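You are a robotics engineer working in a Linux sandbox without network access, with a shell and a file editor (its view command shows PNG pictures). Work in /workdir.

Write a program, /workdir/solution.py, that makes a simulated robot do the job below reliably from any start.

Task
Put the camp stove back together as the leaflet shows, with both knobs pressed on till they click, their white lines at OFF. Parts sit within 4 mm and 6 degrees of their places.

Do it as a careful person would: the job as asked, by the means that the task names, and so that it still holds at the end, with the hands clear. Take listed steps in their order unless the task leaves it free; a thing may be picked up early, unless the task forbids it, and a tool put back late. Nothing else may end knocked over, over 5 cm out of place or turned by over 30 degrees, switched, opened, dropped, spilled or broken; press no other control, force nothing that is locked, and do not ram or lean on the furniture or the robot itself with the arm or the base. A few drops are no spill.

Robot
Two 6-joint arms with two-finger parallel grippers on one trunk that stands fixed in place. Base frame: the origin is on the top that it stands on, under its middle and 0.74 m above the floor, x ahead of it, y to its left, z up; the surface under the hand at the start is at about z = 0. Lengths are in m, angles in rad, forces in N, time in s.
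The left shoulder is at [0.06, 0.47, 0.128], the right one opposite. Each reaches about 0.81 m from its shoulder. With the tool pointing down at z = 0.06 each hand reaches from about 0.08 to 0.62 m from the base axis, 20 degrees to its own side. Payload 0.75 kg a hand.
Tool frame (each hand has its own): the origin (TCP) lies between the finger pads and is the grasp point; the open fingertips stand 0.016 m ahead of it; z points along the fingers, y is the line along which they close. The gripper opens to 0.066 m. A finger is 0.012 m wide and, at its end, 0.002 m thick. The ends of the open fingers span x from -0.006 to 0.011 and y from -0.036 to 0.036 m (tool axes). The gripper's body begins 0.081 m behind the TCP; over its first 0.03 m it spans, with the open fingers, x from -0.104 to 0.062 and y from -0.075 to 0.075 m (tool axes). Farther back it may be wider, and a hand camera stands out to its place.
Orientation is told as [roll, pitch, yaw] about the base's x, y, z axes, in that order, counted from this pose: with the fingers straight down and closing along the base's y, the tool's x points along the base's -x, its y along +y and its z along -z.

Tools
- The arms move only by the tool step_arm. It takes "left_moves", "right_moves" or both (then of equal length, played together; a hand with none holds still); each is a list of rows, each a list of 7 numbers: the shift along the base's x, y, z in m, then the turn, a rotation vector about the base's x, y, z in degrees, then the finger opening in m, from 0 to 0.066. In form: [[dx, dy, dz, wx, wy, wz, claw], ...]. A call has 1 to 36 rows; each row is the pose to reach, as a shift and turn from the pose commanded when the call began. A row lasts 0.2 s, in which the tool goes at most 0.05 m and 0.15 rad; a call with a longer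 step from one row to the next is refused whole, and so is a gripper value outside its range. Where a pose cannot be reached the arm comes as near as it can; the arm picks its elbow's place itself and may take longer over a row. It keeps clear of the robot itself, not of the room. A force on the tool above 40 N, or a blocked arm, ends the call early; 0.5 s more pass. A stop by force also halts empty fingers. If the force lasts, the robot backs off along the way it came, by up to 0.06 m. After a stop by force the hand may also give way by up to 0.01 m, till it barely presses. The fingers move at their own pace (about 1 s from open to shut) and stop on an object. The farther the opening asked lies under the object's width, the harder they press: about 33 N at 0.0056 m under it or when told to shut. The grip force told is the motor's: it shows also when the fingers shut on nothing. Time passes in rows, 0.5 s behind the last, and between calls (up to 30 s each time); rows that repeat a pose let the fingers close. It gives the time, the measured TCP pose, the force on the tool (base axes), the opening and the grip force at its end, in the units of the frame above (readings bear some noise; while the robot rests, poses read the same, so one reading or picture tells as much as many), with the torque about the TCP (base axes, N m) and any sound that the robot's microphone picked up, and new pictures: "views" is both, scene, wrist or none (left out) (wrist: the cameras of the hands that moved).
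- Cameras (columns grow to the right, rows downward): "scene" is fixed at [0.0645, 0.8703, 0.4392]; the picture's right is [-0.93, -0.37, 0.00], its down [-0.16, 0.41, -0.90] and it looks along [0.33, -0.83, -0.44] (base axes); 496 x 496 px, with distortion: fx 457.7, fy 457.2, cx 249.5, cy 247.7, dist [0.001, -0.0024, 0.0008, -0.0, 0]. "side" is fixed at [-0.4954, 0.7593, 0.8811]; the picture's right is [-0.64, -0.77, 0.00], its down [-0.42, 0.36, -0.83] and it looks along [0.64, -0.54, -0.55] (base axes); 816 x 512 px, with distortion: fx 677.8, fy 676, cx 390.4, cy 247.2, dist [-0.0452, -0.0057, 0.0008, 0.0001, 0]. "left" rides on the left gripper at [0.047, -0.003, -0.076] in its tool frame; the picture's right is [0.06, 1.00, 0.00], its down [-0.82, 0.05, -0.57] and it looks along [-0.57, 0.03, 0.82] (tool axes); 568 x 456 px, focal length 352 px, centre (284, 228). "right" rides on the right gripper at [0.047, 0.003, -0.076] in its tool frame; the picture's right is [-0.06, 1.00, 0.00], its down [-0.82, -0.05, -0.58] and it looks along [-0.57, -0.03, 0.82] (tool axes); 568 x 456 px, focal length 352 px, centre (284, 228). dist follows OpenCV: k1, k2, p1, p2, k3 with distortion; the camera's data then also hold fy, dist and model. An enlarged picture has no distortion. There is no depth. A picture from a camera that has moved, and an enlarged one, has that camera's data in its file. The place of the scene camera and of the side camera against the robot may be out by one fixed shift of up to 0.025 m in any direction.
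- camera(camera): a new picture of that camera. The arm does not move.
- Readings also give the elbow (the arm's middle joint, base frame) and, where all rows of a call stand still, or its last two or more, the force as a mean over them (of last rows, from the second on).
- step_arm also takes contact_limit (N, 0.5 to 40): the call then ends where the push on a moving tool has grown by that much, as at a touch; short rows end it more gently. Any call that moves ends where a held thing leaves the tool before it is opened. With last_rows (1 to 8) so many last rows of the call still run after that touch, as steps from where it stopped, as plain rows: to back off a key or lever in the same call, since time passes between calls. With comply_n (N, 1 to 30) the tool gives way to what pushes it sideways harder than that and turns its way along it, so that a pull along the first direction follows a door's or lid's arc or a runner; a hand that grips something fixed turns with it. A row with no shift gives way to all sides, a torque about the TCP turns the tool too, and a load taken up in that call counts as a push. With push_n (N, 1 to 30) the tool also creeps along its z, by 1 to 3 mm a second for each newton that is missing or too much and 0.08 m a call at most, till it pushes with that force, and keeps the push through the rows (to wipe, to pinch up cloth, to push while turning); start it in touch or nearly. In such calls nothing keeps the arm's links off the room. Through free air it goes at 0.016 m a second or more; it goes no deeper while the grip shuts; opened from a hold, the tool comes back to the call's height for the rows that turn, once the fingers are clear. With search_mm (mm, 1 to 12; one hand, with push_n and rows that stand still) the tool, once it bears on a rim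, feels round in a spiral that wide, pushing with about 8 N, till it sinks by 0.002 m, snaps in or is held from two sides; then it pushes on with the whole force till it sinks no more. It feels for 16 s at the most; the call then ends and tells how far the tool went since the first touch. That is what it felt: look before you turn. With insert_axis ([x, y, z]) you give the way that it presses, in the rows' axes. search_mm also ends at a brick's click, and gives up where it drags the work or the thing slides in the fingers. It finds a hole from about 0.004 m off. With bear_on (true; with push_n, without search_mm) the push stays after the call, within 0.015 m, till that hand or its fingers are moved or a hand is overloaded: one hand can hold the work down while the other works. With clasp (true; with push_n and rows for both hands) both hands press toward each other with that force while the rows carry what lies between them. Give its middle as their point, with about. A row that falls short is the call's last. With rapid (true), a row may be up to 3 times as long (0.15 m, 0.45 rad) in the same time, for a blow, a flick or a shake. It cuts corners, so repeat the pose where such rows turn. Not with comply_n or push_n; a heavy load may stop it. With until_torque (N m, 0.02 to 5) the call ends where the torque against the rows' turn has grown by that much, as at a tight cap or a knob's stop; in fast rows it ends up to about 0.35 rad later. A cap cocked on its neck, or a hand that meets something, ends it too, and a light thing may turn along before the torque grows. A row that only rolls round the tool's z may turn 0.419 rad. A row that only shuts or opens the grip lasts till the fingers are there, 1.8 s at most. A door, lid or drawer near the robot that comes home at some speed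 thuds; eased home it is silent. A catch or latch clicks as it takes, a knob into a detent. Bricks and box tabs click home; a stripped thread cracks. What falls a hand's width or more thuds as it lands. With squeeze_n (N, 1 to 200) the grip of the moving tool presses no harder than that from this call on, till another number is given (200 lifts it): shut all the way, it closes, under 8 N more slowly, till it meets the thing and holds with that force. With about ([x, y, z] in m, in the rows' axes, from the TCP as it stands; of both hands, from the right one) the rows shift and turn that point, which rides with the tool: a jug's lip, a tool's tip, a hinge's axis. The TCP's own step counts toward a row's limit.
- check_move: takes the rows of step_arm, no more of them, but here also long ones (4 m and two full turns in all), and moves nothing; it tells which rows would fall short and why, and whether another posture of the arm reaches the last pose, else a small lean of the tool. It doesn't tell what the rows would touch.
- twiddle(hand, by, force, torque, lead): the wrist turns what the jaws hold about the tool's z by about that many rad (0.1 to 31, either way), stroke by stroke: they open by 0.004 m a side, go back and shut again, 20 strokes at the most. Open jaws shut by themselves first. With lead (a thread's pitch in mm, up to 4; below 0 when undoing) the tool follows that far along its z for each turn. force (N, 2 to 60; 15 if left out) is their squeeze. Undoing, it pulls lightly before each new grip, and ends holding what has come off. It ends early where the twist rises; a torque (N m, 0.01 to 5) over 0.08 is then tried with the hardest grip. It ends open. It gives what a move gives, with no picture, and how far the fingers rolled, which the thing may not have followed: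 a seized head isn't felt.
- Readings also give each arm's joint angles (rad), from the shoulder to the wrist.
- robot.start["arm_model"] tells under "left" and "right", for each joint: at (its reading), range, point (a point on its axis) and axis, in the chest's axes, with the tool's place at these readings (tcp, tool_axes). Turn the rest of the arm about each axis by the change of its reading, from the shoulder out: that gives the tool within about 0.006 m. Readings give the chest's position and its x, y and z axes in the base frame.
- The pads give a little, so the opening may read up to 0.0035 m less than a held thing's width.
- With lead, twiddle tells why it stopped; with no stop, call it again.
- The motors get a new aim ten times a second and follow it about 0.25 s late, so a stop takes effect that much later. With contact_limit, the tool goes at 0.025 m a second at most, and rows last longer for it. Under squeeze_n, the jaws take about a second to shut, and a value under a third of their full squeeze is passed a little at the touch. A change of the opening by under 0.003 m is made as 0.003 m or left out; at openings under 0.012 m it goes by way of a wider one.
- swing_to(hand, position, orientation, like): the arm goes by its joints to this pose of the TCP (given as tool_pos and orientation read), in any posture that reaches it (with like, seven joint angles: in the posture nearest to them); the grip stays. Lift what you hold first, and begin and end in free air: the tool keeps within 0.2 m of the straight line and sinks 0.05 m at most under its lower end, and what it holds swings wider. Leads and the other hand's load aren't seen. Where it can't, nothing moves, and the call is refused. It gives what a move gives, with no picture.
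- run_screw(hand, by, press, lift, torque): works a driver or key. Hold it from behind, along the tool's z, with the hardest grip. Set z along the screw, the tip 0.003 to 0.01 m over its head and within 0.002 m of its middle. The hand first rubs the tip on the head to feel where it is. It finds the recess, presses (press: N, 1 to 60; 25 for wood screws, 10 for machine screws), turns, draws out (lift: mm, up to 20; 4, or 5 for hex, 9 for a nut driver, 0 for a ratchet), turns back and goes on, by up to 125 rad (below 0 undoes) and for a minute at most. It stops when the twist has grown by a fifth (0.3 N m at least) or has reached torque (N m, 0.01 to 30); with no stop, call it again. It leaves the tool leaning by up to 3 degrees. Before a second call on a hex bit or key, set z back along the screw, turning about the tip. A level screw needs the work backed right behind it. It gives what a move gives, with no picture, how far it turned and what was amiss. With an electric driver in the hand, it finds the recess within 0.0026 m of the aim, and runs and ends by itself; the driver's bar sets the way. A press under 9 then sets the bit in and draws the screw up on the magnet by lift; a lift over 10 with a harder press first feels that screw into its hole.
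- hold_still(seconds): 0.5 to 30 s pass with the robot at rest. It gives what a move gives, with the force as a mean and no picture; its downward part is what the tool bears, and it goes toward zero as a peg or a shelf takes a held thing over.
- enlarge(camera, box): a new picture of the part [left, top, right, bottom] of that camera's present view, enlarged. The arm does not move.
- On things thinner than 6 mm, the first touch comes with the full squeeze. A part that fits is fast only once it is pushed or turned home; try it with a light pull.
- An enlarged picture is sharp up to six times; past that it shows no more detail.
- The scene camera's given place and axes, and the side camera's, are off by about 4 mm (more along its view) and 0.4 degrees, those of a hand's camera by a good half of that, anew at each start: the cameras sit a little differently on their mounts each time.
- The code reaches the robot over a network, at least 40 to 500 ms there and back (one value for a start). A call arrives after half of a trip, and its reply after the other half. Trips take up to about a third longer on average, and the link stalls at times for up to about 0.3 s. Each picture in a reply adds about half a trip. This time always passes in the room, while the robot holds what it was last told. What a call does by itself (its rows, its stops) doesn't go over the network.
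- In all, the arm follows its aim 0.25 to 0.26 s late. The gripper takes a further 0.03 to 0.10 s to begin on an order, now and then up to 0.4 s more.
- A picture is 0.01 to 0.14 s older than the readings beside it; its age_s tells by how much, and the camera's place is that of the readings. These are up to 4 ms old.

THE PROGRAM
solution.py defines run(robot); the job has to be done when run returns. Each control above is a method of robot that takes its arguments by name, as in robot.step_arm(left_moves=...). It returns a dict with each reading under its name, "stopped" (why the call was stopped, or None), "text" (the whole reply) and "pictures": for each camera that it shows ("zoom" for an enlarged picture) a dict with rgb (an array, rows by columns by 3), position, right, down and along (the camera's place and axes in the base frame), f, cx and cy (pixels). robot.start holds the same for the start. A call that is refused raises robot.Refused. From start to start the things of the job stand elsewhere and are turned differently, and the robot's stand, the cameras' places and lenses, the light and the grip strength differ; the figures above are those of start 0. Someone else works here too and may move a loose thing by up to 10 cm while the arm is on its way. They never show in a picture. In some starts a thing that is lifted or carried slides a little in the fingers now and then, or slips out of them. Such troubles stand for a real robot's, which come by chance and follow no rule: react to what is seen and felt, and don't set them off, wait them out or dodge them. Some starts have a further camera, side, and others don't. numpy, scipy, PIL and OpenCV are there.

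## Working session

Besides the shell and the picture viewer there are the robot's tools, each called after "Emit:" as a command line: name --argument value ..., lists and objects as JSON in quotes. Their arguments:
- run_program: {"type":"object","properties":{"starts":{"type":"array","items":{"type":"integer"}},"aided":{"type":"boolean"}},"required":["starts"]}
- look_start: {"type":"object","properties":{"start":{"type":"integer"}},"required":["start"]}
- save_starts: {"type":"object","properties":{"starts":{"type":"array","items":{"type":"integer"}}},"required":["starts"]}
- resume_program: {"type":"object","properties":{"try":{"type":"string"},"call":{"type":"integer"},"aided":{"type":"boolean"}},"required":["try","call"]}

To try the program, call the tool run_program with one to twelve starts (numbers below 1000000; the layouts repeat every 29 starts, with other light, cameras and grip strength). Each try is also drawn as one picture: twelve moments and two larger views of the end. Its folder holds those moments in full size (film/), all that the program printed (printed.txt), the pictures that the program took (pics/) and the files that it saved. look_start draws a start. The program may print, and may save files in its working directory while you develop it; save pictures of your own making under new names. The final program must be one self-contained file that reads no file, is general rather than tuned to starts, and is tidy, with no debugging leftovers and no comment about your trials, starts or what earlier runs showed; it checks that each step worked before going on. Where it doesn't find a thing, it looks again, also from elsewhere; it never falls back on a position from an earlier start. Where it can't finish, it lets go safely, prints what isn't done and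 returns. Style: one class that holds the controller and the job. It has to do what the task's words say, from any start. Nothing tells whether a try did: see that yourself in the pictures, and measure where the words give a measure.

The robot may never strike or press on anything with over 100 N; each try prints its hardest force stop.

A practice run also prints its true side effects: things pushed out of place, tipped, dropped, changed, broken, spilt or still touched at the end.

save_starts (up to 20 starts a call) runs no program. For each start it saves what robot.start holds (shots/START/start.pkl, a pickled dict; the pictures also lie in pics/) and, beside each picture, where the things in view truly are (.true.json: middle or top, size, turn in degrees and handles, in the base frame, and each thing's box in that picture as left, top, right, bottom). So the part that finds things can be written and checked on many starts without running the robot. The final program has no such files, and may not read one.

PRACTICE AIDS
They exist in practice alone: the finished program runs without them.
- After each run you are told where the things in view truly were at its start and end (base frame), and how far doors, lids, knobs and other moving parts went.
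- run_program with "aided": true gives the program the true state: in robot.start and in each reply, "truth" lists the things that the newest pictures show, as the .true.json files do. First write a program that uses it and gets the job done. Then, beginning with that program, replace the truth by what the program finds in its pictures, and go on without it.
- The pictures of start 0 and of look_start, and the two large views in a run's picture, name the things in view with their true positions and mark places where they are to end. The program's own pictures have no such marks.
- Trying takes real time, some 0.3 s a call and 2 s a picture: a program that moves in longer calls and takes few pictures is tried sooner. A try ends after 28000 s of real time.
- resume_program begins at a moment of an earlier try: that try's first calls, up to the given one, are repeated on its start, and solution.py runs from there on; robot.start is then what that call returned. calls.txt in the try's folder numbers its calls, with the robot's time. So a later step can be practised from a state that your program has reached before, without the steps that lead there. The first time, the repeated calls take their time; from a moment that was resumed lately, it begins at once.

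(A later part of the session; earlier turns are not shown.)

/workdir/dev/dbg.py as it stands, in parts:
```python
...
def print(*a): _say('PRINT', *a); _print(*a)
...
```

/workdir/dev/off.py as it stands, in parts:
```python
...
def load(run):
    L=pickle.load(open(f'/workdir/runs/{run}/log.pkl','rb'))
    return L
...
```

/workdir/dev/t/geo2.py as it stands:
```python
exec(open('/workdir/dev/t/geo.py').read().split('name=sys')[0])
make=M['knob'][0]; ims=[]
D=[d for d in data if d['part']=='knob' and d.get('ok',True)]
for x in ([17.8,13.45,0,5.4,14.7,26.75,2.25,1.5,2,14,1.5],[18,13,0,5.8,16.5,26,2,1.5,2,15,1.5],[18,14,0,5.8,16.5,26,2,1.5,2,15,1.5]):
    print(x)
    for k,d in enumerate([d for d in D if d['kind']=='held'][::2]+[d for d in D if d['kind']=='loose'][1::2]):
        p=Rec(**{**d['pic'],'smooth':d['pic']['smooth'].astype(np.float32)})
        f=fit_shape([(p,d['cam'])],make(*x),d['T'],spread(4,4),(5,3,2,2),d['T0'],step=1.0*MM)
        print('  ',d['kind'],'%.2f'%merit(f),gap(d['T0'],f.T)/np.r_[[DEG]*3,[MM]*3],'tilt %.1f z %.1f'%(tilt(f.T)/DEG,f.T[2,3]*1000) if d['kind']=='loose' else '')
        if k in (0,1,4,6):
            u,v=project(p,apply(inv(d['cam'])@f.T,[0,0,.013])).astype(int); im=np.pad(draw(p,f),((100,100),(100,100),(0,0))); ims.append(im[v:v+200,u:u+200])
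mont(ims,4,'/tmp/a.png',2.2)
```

View /workdir/start0/pics/000_side.png

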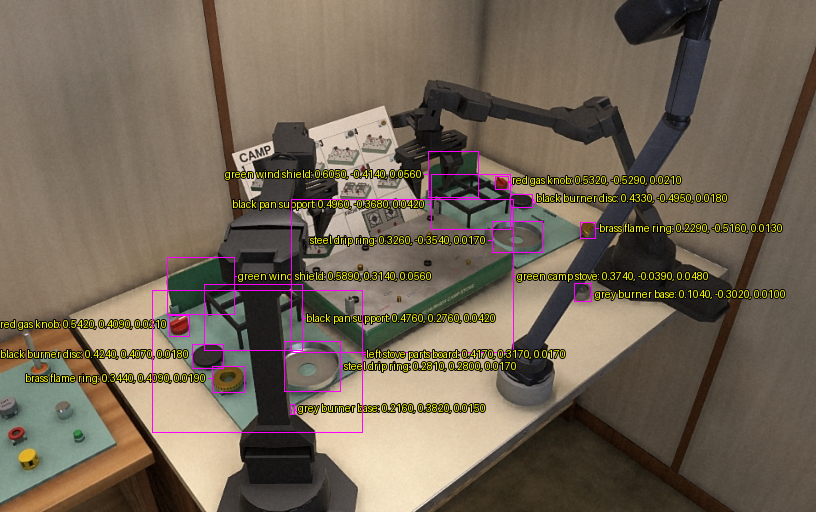

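```bash
cd /workdir && sed -n 120,200p runs/009_start0/printed.txt; python - <<'E'
import pickle
L=pickle.load(open('/workdir/runs/009_start0/log.pkl','rb'))
r=L[25][2]
for k,v in r.items():
    if k!='pictures': print(k,':',str(v)[:300])
print(L[0][2]['arm_model']['left'])
E
```

```text
#176 t244 plan right pan support lean 0 pick -3 place 0
#177 t247 refit pan support True m0.90 [ 495.2 -369.5    6.4] tilt 0 head -4
#177 t247 plan right pan support lean 0 pick -4 place 0
#178 t248 refit pan support True m0.86 [ 495.  -369.7    6.2] tilt 0 head -4
#182 t252 settle [ 0.4  0.3 -2.7]
#187 t256 settle [ 0.2 -1.9 -0.1]
#190 t263 measure_held True m0.80 w5.6 rot[0.3 0.2 0.1] pos[-17.4   0.2 -72.5]
#191 t265 measure_held True m0.71 w5.6 rot[0.3 0.2 0. ] pos[-17.4   0.3 -72.5]
#191 t265 sight_stove right no: sup 1.00 n 11/11
#195 t268 settle [2.9 0.9 0.5]
#196 seated rot[ 0.5 -0.2  0. ] pos[-1.1  1.4  2.8]
#199 placed rot[ 0.   0.  -0.3] pos[-0.1 -0.1 -1.3] 0.7
#200 t274 plan left knob lean 20 pick -88 place 0
#201 t277 refit knob True m0.73 [541.9 413.1   8.5] tilt 1 head -86
#201 t277 plan left knob lean 20 pick -87 place 0
#202 t279 refit knob True m0.62 [541.7 413.5   8.9] tilt 2 head -86
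#205 t282 settle [ 0.1 -0.1  0.6]
#210 t286 settle [-0.2 -1.   0.3]
#213 t294 measure_held True m0.68 w10.8 rot[ 0.7 21.2  0.6] pos[-10.4   0.1 -32.6]
#214 t295 measure_held True m0.65 w10.8 rot[ 0.3 22.6  0.4] pos[-10.9  -0.  -31.8]
#215 t296 settle [ 0.5  0.1 -0.9]
#217 seated rot[-0.7 -0.9 -0.4] pos[ 4.7 -2.   8.5]
#220 placed rot[ 0.3 -0.1 -3.7] pos[-0.4 -0.   2.4] 0.66
#221 t305 plan right knob lean 0 pick -15 place 0
#222 t308 refit knob True m0.42 [ 532.8 -530.6    6.2] tilt 1 head -16
#222 t308 plan right knob lean 0 pick -16 place 0
#223 t309 refit knob True m0.63 [ 530.  -530.     8.3] tilt 0 head -17
#227 t312 settle [ 1.2  0.2 -2.6]
#232 t317 settle [5.5 0.5 4. ]
#235 t324 measure_held True m0.42 w10.8 rot[ 2.8  2.3 -5.1] pos[-12.1   0.2 -34.7]
#235 t324 sight_stove right no: sup 1.00 n 11/11
#236 t325 measure_held True m0.57 w10.8 rot[-0.3  0.3 -0.5] pos[-12.2  -0.1 -33.7]
#236 t325 sight_stove right no: sup 0.00 n 0/0
#240 t329 settle [0.2 0.1 0.7]
   #242 step_arm None {'heard': 'snap'}
#242 seated rot[ 0.8 -1.2  0.3] pos[ 0.5  0.3 -0.7]
#245 placed rot[-0.4 -1.2  0.5] pos[-0.2 -0.2  1.3] 0.68
#246 t338 plan left wind shield lean 10 pick -91 place 0
#247 t341 refit wind shield True m0.51 [590.1 316.8   7. ] tilt 1 head 90
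#247 t341 plan left wind shield lean 10 pick -90 place 0
#248 t342 refit wind shield True m0.44 [590.1 316.8   7.2] tilt 1 head 90
#251 t345 settle [-0.4 -0.2  2.4]
#253 t347 settle [ 0.4 -0.1 -0.3]
#256 t355 measure_held True m0.88 w2.3 rot[-0.6 16.5  0.3] pos[-14.3  -0.9 -89.6]
#257 t356 measure_held True m0.89 w2.3 rot[-0.7 10.6  0.3] pos[-10.6  -1.2 -97. ]
#261 t360 settle [-0.9  0.   1.6]
#262 seated rot[-1.  -1.4  0.5] pos[ 6.2  1.1 11. ]
#265 placed rot[-0.2  0.6  0.8] pos[0.2 2.5 0.9] 0.77
#266 t368 plan right wind shield lean 10 pick 87 place 0
#267 t371 refit wind shield False m0.28 [ 607.6 -415.     5.2] tilt 1 head 87
right wind shield it is not where it was
stopped : None
text : time_s: 42.2
left_tool_pos: [0.3518, 0.026, 0.0852]
left_orientation: [0.231, -0.017, -1.007]
left_contact_force: [1.1, -2.8, 2.7]
left_moment: [0.14, 0.2, 0.02]
left_gripper_width: 0.0041
left_gripper_force: 33.0
left_joint angles: [1.075, 0.668, 0.0, 1.059, -0.234, 1.417, 0.106]
left_elbow: [0.171
time_s : 42.2
left_tool_pos : [0.3518, 0.026, 0.0852]
left_orientation : [0.231, -0.017, -1.007]
left_contact_force : [1.1, -2.8, 2.7]
left_moment : [0.14, 0.2, 0.02]
left_gripper_width : 0.0041
left_gripper_force : 33.0
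left_joint angles : [1.075, 0.668, 0.0, 1.059, -0.234, 1.417, 0.106]
left_elbow : [0.1711, 0.2651, 0.327]
right_tool_pos : [0.4786, -0.3385, 0.2357]
right_orientation : [0.049, 0.136, 0.171]
right_contact_force : [-2.7, -1.4, -1.0]
right_moment : [-0.02, 0.03, 0.04]
right_gripper_width : 0.0661
right_gripper_force : 0.0
right_joint angles : [0.276, 0.389, 0.0, 1.014, 0.065, 1.869, 0.122]
right_elbow : [0.2223, -0.424, 0.383]
left joints allow a turn about the tool's z of : [3.142, -2.793]
chest position : [-0.0001, 0.0, 0.128]
chest axes : [[1.0, 0.0, 0.0], [0.0, 1.0, 0.0], [0.0, 0.0, 1.0]]
{'at': [0.69342, 0.07243, 0.0, 1.44182, -0.00017, 1.63869, 0.69185], 'range': [[-3.05433, 3.05433], [-1.81514, 1.22173], [0.0, 0.0], [0.03491, 3.10669], [-3.05433, 3.05433], [-1.8326, 2.19911], [-3.05433, 3.05433]], 'point': [[0.06, 0.47, -0.048], [0.06, 0.47, 0.0], [0.06, 0.47, 0.0], [0.1224, 0.4182, 0.2949], [0.2759, 0.2905, 0.3063], [0.3527, 0.2267, 0.3119], [0.3518, 0.2275, 0.2072]], 'axis': [[0.0, 0.0, -1.0], [0.6392, 0.769, 0.0], [0.0, 0.0, 0.0], [0.6392, 0.769, 0.0], [-0.7678, 0.6382, -0.0566], [0.6392, 0.769, 0.0002], [0.0085, -0.0073, 0.9999]], 'slides': [False, False, False, False, False, False, False], 'tcp': [0.3511, 0.2282, 0.1122], 'tool_axes': [[-1.0, 0.0008, 0.0077], [0.0008, 1.0, 0.0073], [-0.0077, 0.0073, -0.9999]]}
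```

```bash
cd /workdir && cat dev/t/held3.py | head -80; cat dev/t/post.py | head -60; cat dev/truth.py; cat /tmp/t8.py
```

```text
exec(open('/workdir/dev/off.py').read())
data=pickle.load(open('/tmp/held.pkl','rb')); P={p.name:p for p in PARTS}; ims=[];lab=[]
for name in sys.argv[2].split(','):
  D=[d for d in data if d['part']==name and d['kind']==sys.argv[1]]
  for k,d in enumerate(D[::2]):
    pic=Rec(**{**d['pic'],'smooth':d['pic']['smooth'].astype(np.float32)})
    fit=fit_shape([(pic,d['cam'])],P[name].shape,d['T'],spread(4,4),(16,10,5,3,2),d['T0'],step=1*MM)
    l='%s %d m%.2f'%(d['run'][-6:],d['i'],merit(fit)); print(name,l,gap(d['T0'],fit.T)/np.r_[[DEG]*3,[MM]*3], 'y %.1f'%(fit.T[1,3]*1000))
    if k<3: ims.append(draw(pic,fit)[:250,124:444]); lab.append(l)
mont(ims,3,'/tmp/a.png',1.8,lab)
exec(open('/workdir/dev/off.py').read())
res=pickle.load(open('runs/015_start20/res.pkl','rb')); ims=[]
for point,cam,z,full in res:
    print(z['rgb'].shape,z['f'],z['cx'],z['cy'],np.round(z['along'],3),np.round(full['along'],3))
    Rf=np.c_[full['right'],full['down'],full['along']]; Rz=np.c_[z['right'],z['down'],z['along']]
    C=cam@pose(Rf.T@Rz); im=(255*(z['rgb']/255)**.7).astype(np.uint8).copy()
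    pic=Rec(f=z['f'],centre=np.array([z['cx'],z['cy']])-.5)
    for s in POSTS:
        for a,b in s.creases:
            u=project(pic,apply(inv(C),np.array([a,b])))
            if abs(u).max()<3000: 
                for p in u: cv2.circle(im,tuple(p.round().astype(int).tolist()),2,(255,0,0),-1)
    ims.append(im)
mont(ims,3,'/tmp/a.png',560/ims[0].shape[0])
import json,glob,pickle
def truth(s):
    th={}
    for f in sorted(glob.glob(f'/workdir/shots/{s}/pics/*.true.json')):
        for t in json.load(open(f))['things']:
            th[(t['name'],tuple(t['centre']))]=t
    return list(th.values())
exec(open('/workdir/dev/off.py').read())
for s in STARTS:
    for S,arm,pics,parts,oks in survey_data(s):
        o=[]; t=time.time()
        for part in PARTS:
            it=S.search(arm,part,pics[2:])
            if it: arm.loose[part.name]=it; d=(apply(it.T,[0,0,part.height/2])-parts[part.name].c)*1000; o.append('%.0f,%.0f,%.0f t%d/%d'%(*d,tilt(it.T)/DEG,parts[part.name].t['tilt']))
            else: o.append(None)
        print(s,arm.name[0],oks,' | '.join(map(str,o)),round(time.time()-t,1)); o=[]; t=time.time()
        for part in PARTS:
            if part.name not in arm.loose: continue
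            it=arm.loose[part.name]
            try: r=S.plan(arm,it); o.append('%.0f %.0f %.0f'%(tilt(r.hold @ DOWN) / DEG, heading(it.T @ spin(z=r.pick) @ r.hold @ DOWN) / DEG, heading(spin(z=r.place) @ r.hold @ DOWN) / DEG))
            except Setback as e: o.append(str(e))
            del arm.loose[part.name]; arm.placed[part.name]=part
        for a in S.arms: a.placed={}
        print('        ',' | '.join(o),round(time.time()-t,1))
```

```bash
cd /workdir && grep -n "def \|lambda\|hull\|lathe" dev/t/geo2.py dev/t/geo3.py | cut -c1-260; cat dev/t/foot.py | head -50; python dev/t/post.py
```

```text
dev/t/geo3.py:11:def score(x,keep=False):
exec(open('/workdir/dev/off.py').read())
import re
L=load('012_start0'); S=StoveAssembly(Rec(start=dec(L[0][2]))); arm=S.arms[0]
res=pickle.load(open('runs/012_start0/res.pkl','rb'))
H=fingers(0.066)[:2]+[block((-30,30),(-75,75),(-111,-60)),block((-104,-30),(-25,25),(-160,-95)),block((30,62),(-22,22),(-90,-66)),block((-30,30),(-30,30),(-220,-111))]
P=cloud(H)
def prism(r,z0,z1): return hull([(r*np.cos(a),r*np.sin(a),z) for a in np.arange(12)*np.pi/6 for z in (z0,z1)])
for F in ([prism(118,-20,75),prism(95,0,130),prism(75,0,200)],[prism(120,-20,80),prism(85,0,180)]):
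  out=[]
  for az,yaw,lean,z,rs,r in res:
    if az==-85: continue
    t=r.get('left hand would fall short'); rows=[int(x) for x in re.findall(r'\d+',t.split('(')[0])]
    T=S.lookout(arm,az,rs[rows[0]-2]+0.005,z,lean,yaw); q=aim(arm,T)
    out.append((round(distance(F,apply(shift(-.06,-.47)@T,P))*1000),az,yaw,lean,z,round(rs[rows[0]-2],2),None if q is None else round(q[2],2)))
  out.sort(); print(out[:8],'\n',out[-14:], np.std([o[0] for o in out]))
(456, 568, 3) 1147.4 287.3 700.3 [ 0.56 -0.   -0.83] [ 0.56 -0.   -0.83]
(456, 568, 3) 1147.4 300.3 713.3 [ 0.81  0.01 -0.59] [ 0.81  0.01 -0.59]
(456, 568, 3) 1147.4 264.5 706.8 [ 0.58 -0.59 -0.56] [ 0.58 -0.59 -0.56]
(456, 568, 3) 1147.4 290.5 719.8 [-0.01 -0.6  -0.8 ] [-0.01 -0.6  -0.8 ]
(456, 568, 3) 1147.4 251.4 732.9 [-0.64 -0.4  -0.66] [-0.64 -0.4  -0.66]
(456, 568, 3) 1147.4 316.6 713.3 [ 0.36 -0.59 -0.72] [ 0.36 -0.59 -0.72]
```

View /tmp/a.png

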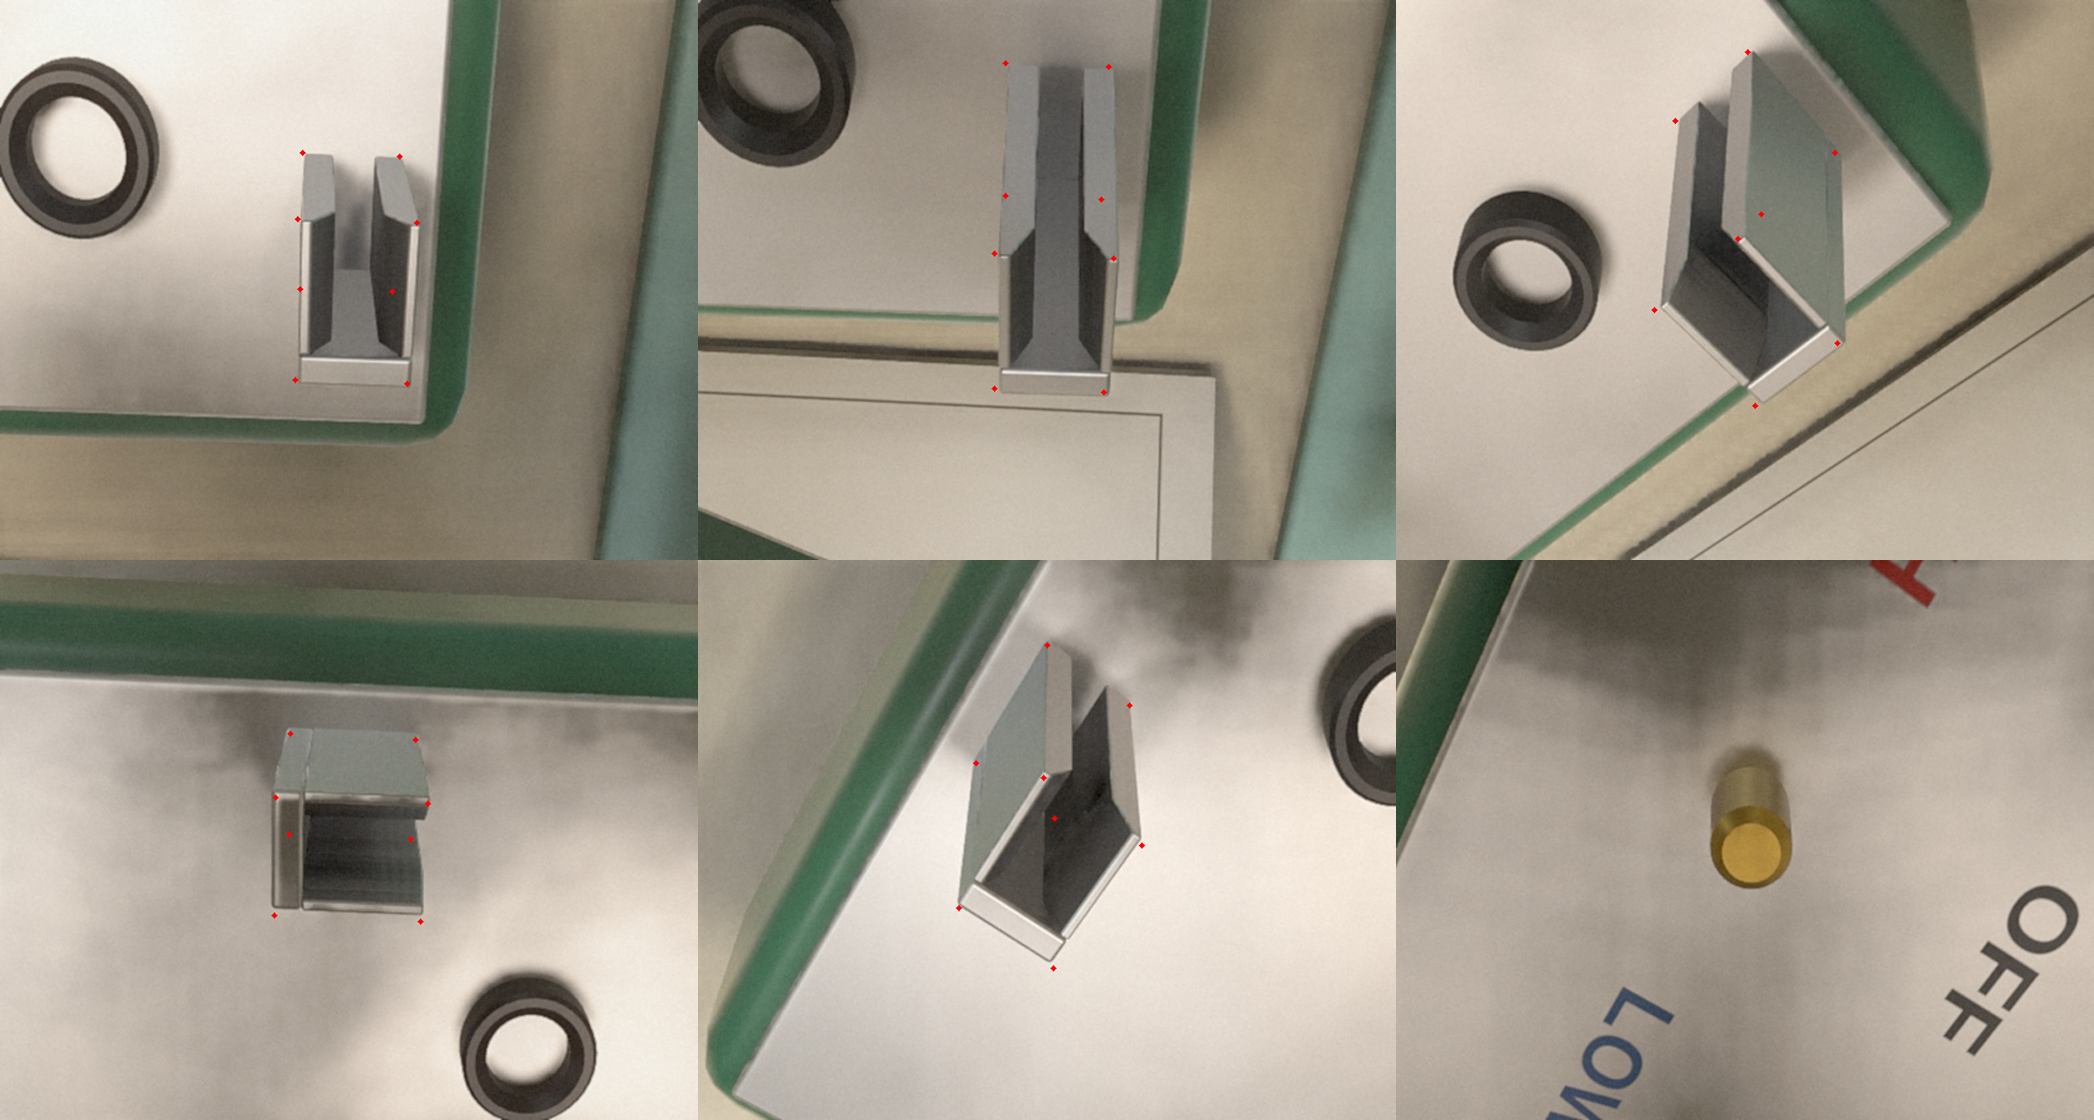

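```bash
cd /workdir && cat dev/t/geo3.py | cut -c1-400 | head -30; grep -n "knob" dev/t/geo2.py | cut -c1-600
```

```text
exec(open('/workdir/dev/t/geo.py').read().split('name=sys')[0])
make=M['knob'][0]
D=[d for d in data if d['part']=='knob' and d.get('ok',True)]
D=[d for d in D if d['kind']=='held'][::2]+[d for d in D if d['kind']=='loose']
for d in D:
    d['p']=Rec(**{**d['pic'],'smooth':d['pic']['smooth'].astype(np.float32)})
    if d['kind']=='held':
        T=d['T']; a=np.arctan2(T[0,2],T[2,2]); s=np.sign((spin(y=-a)@T)[0,0]); d['T']=shift(T[0,3],0,T[2,3])@spin(y=a)@spin(z=0 if s>0 else np.pi); d['P']=spread((.7,5,.7),(4,.4,4))
    else: d['T']=shift(*d['T'][:3,3])@spin(z=heading(d['T'])); d['P']=spread((.3,.3,5),4)
    d['E']=d['T']
def score(x,keep=False):
    sh=make(*x); s=0; ms=[]
    for d in D:
        f=fit_shape([(d['p'],d['cam'])],sh,d['T'],d['P'],(5,3,2),d['E'],step=1.0*MM); e=f.edges[0][2]
        s+=(e.weight*np.exp(-.5*(e.error/.6)**2)).mean(); ms.append((merit(f),tilt(f.T)/DEG,f.T[2,3]*1000))
        if keep: d['T']=f.T; d['f']=f
    if keep: print(np.round(ms,2).T)
    return s/len(D)
x=np.array([17.9,13,0,5.6,16,25,2,1.5,1,15.5,1.5]); best=score(x,True); print(best)
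for step in (.5,.25,.25):
    for k in (1,3,4,6,7,8,9,10):
        for s in (step,-step):
            n=0
            while n<4:
                y=x.copy(); y[k]+=s; v=score(y)
                if v<=best: break
                best,x,n=v,y,n+1
            if n: break
    best=score(x,True); print(x,best)
ims=[]
2:make=M['knob'][0]; ims=[]
3:D=[d for d in data if d['part']=='knob' and d.get('ok',True)]
```

```bash
cd /workdir && grep -n "knob" dev/t/geo.py | cut -c1-700; grep -n "disc\|'burner base'" dev/t/geo.py | cut -c1-500; python - <<'E'
import pickle
d=pickle.load(open('/tmp/held.pkl','rb')); print(len(d), d[0].keys(), set((x['part'],x['kind']) for x in d))
E
```

```text
3:M={'knob':(lambda R,h,c,w,l,H,e,f,x0,x1,lw:[lathe([(0,h),(R-c,h),(R,h-c),(R,0),(0,0)],cue='red'),
6:   'burner base':(lambda R,H,b,b1,f,r1,r2,c:[lathe([(b,0),(b,f-c),(b1,f),(r1,f),(r1,H-1),(r2,H),(R,H),(R,0),(b,0)],cue='any')],[24,19,6.7,8,13.2,18.7,19.7,2.5],[0]),
7:   'burner disc':(lambda R,H,r1,h1,h0:[lathe([(0,H),(r1,H),(R,h1),(R,h0),(12,6),(12,0),(0,0)],cue='dark')],[28.5,15,26.5,12.9,6.4],[0,1]),
143 dict_keys(['run', 'i', 'kind', 'part', 'T0', 'T', 'pic', 'cam', 'ok']) {('burner base', 'loose'), ('wind shield', 'held'), ('drip ring', 'loose'), ('burner base', 'held'), ('wind shield', 'loose'), ('drip ring', 'held'), ('knob', 'held'), ('flame ring', 'loose'), ('knob', 'loose'), ('burner disc', 'loose'), ('pan support', 'loose'), ('flame ring', 'held'), ('burner disc', 'held'), ('pan support', 'held')}
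```

```bash
cd /workdir && sed -n 3,5p dev/t/geo.py | cut -c1-700
```

```text
M={'knob':(lambda R,h,c,w,l,H,e,f,x0,x1,lw:[lathe([(0,h),(R-c,h),(R,h-c),(R,0),(0,0)],cue='red'),
        hull([(i*x,j*y,z) for i,j in CORNERS for x,y,z in ((l,w,12),(l,w,H-e),(l-f,w-f,H))],'red',False),block((x0,x1),(-lw,lw),(H-.2,H+.2),'any')],
        [17.8,12.7,.5,5.9,17.2,25,2,1.5,2,16,1.5],[0]),
```

```bash
cd /workdir && python - <<'E'
import pickle,glob
seen=set()
for f in sorted(glob.glob('runs/0*/log.pkl')):
    L=pickle.load(open(f,'rb'))
    for e in L:
        if len(e)==3:
            n,k,r=e
            key=(n,tuple(r.keys()) if n!='step_arm' else (str(r.get('stopped'))[:30],r.get('heard')))
            if key not in seen and n!='start':
                seen.add(key); print(f[5:16],n,r.get('stopped'),r.get('heard'),list(r.keys()) if n!='step_arm' else '', r.get('left_gripper_width'), r.get('right_gripper_width'))
E
grep -n "camera\|enlarge" dev/t/exp*.py | cut -c1-200
```

```text
009_start0/ step_arm None None  0.0661 0.0661
009_start0/ step_arm None snap  0.0655 0.0108
009_start2/ step_arm None thud  0.0661 0.0658
009_start4/ step_arm stopped in row 7 (right hand): the arm was blocked (upper arm on something outside); the commanded pose is now the measured one None  0.066 0.0656
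009_start4/ step_arm stopped in row 1 (right hand): the held thing left the tool; the commanded pose is now the measured one None  0.066 0.0
009_start4/ step_arm stopped in row 4 (right hand): the held thing left the tool; the commanded pose is now the measured one None  0.0658 0.0
012_start0/ check_move None None ['stopped', 'text', 'left hand would fall short', 'pictures'] None None
013_start20 check_move None None ['stopped', 'text', 'every row is in reach', 'pictures'] None None
013_start20 check_move None None ['stopped', 'text', 'right hand would fall short', 'pictures'] None None
015_start20 enlarge None None ['stopped', 'text', '3.26 times; it has an f, cx and cy of its own', 'pictures'] None None
dev/t/exp4.py:11:        u, v = project(pic, apply(inv(S.camera(arm, pic)) @ stove_pose(arm.state), np.array(point) * MM))
dev/t/exp4.py:12:        r = robot.enlarge(camera='left', box=[int(u - zoom), int(max(v - zoom, 0)), int(u + zoom), int(max(v - zoom, 0) + 2 * zoom)])
dev/t/exp4.py:13:        res.append((point, inv(stove_pose(arm.state)) @ S.camera(arm, pic), r['pictures']['zoom'], S.reply['pictures']['left']))
```

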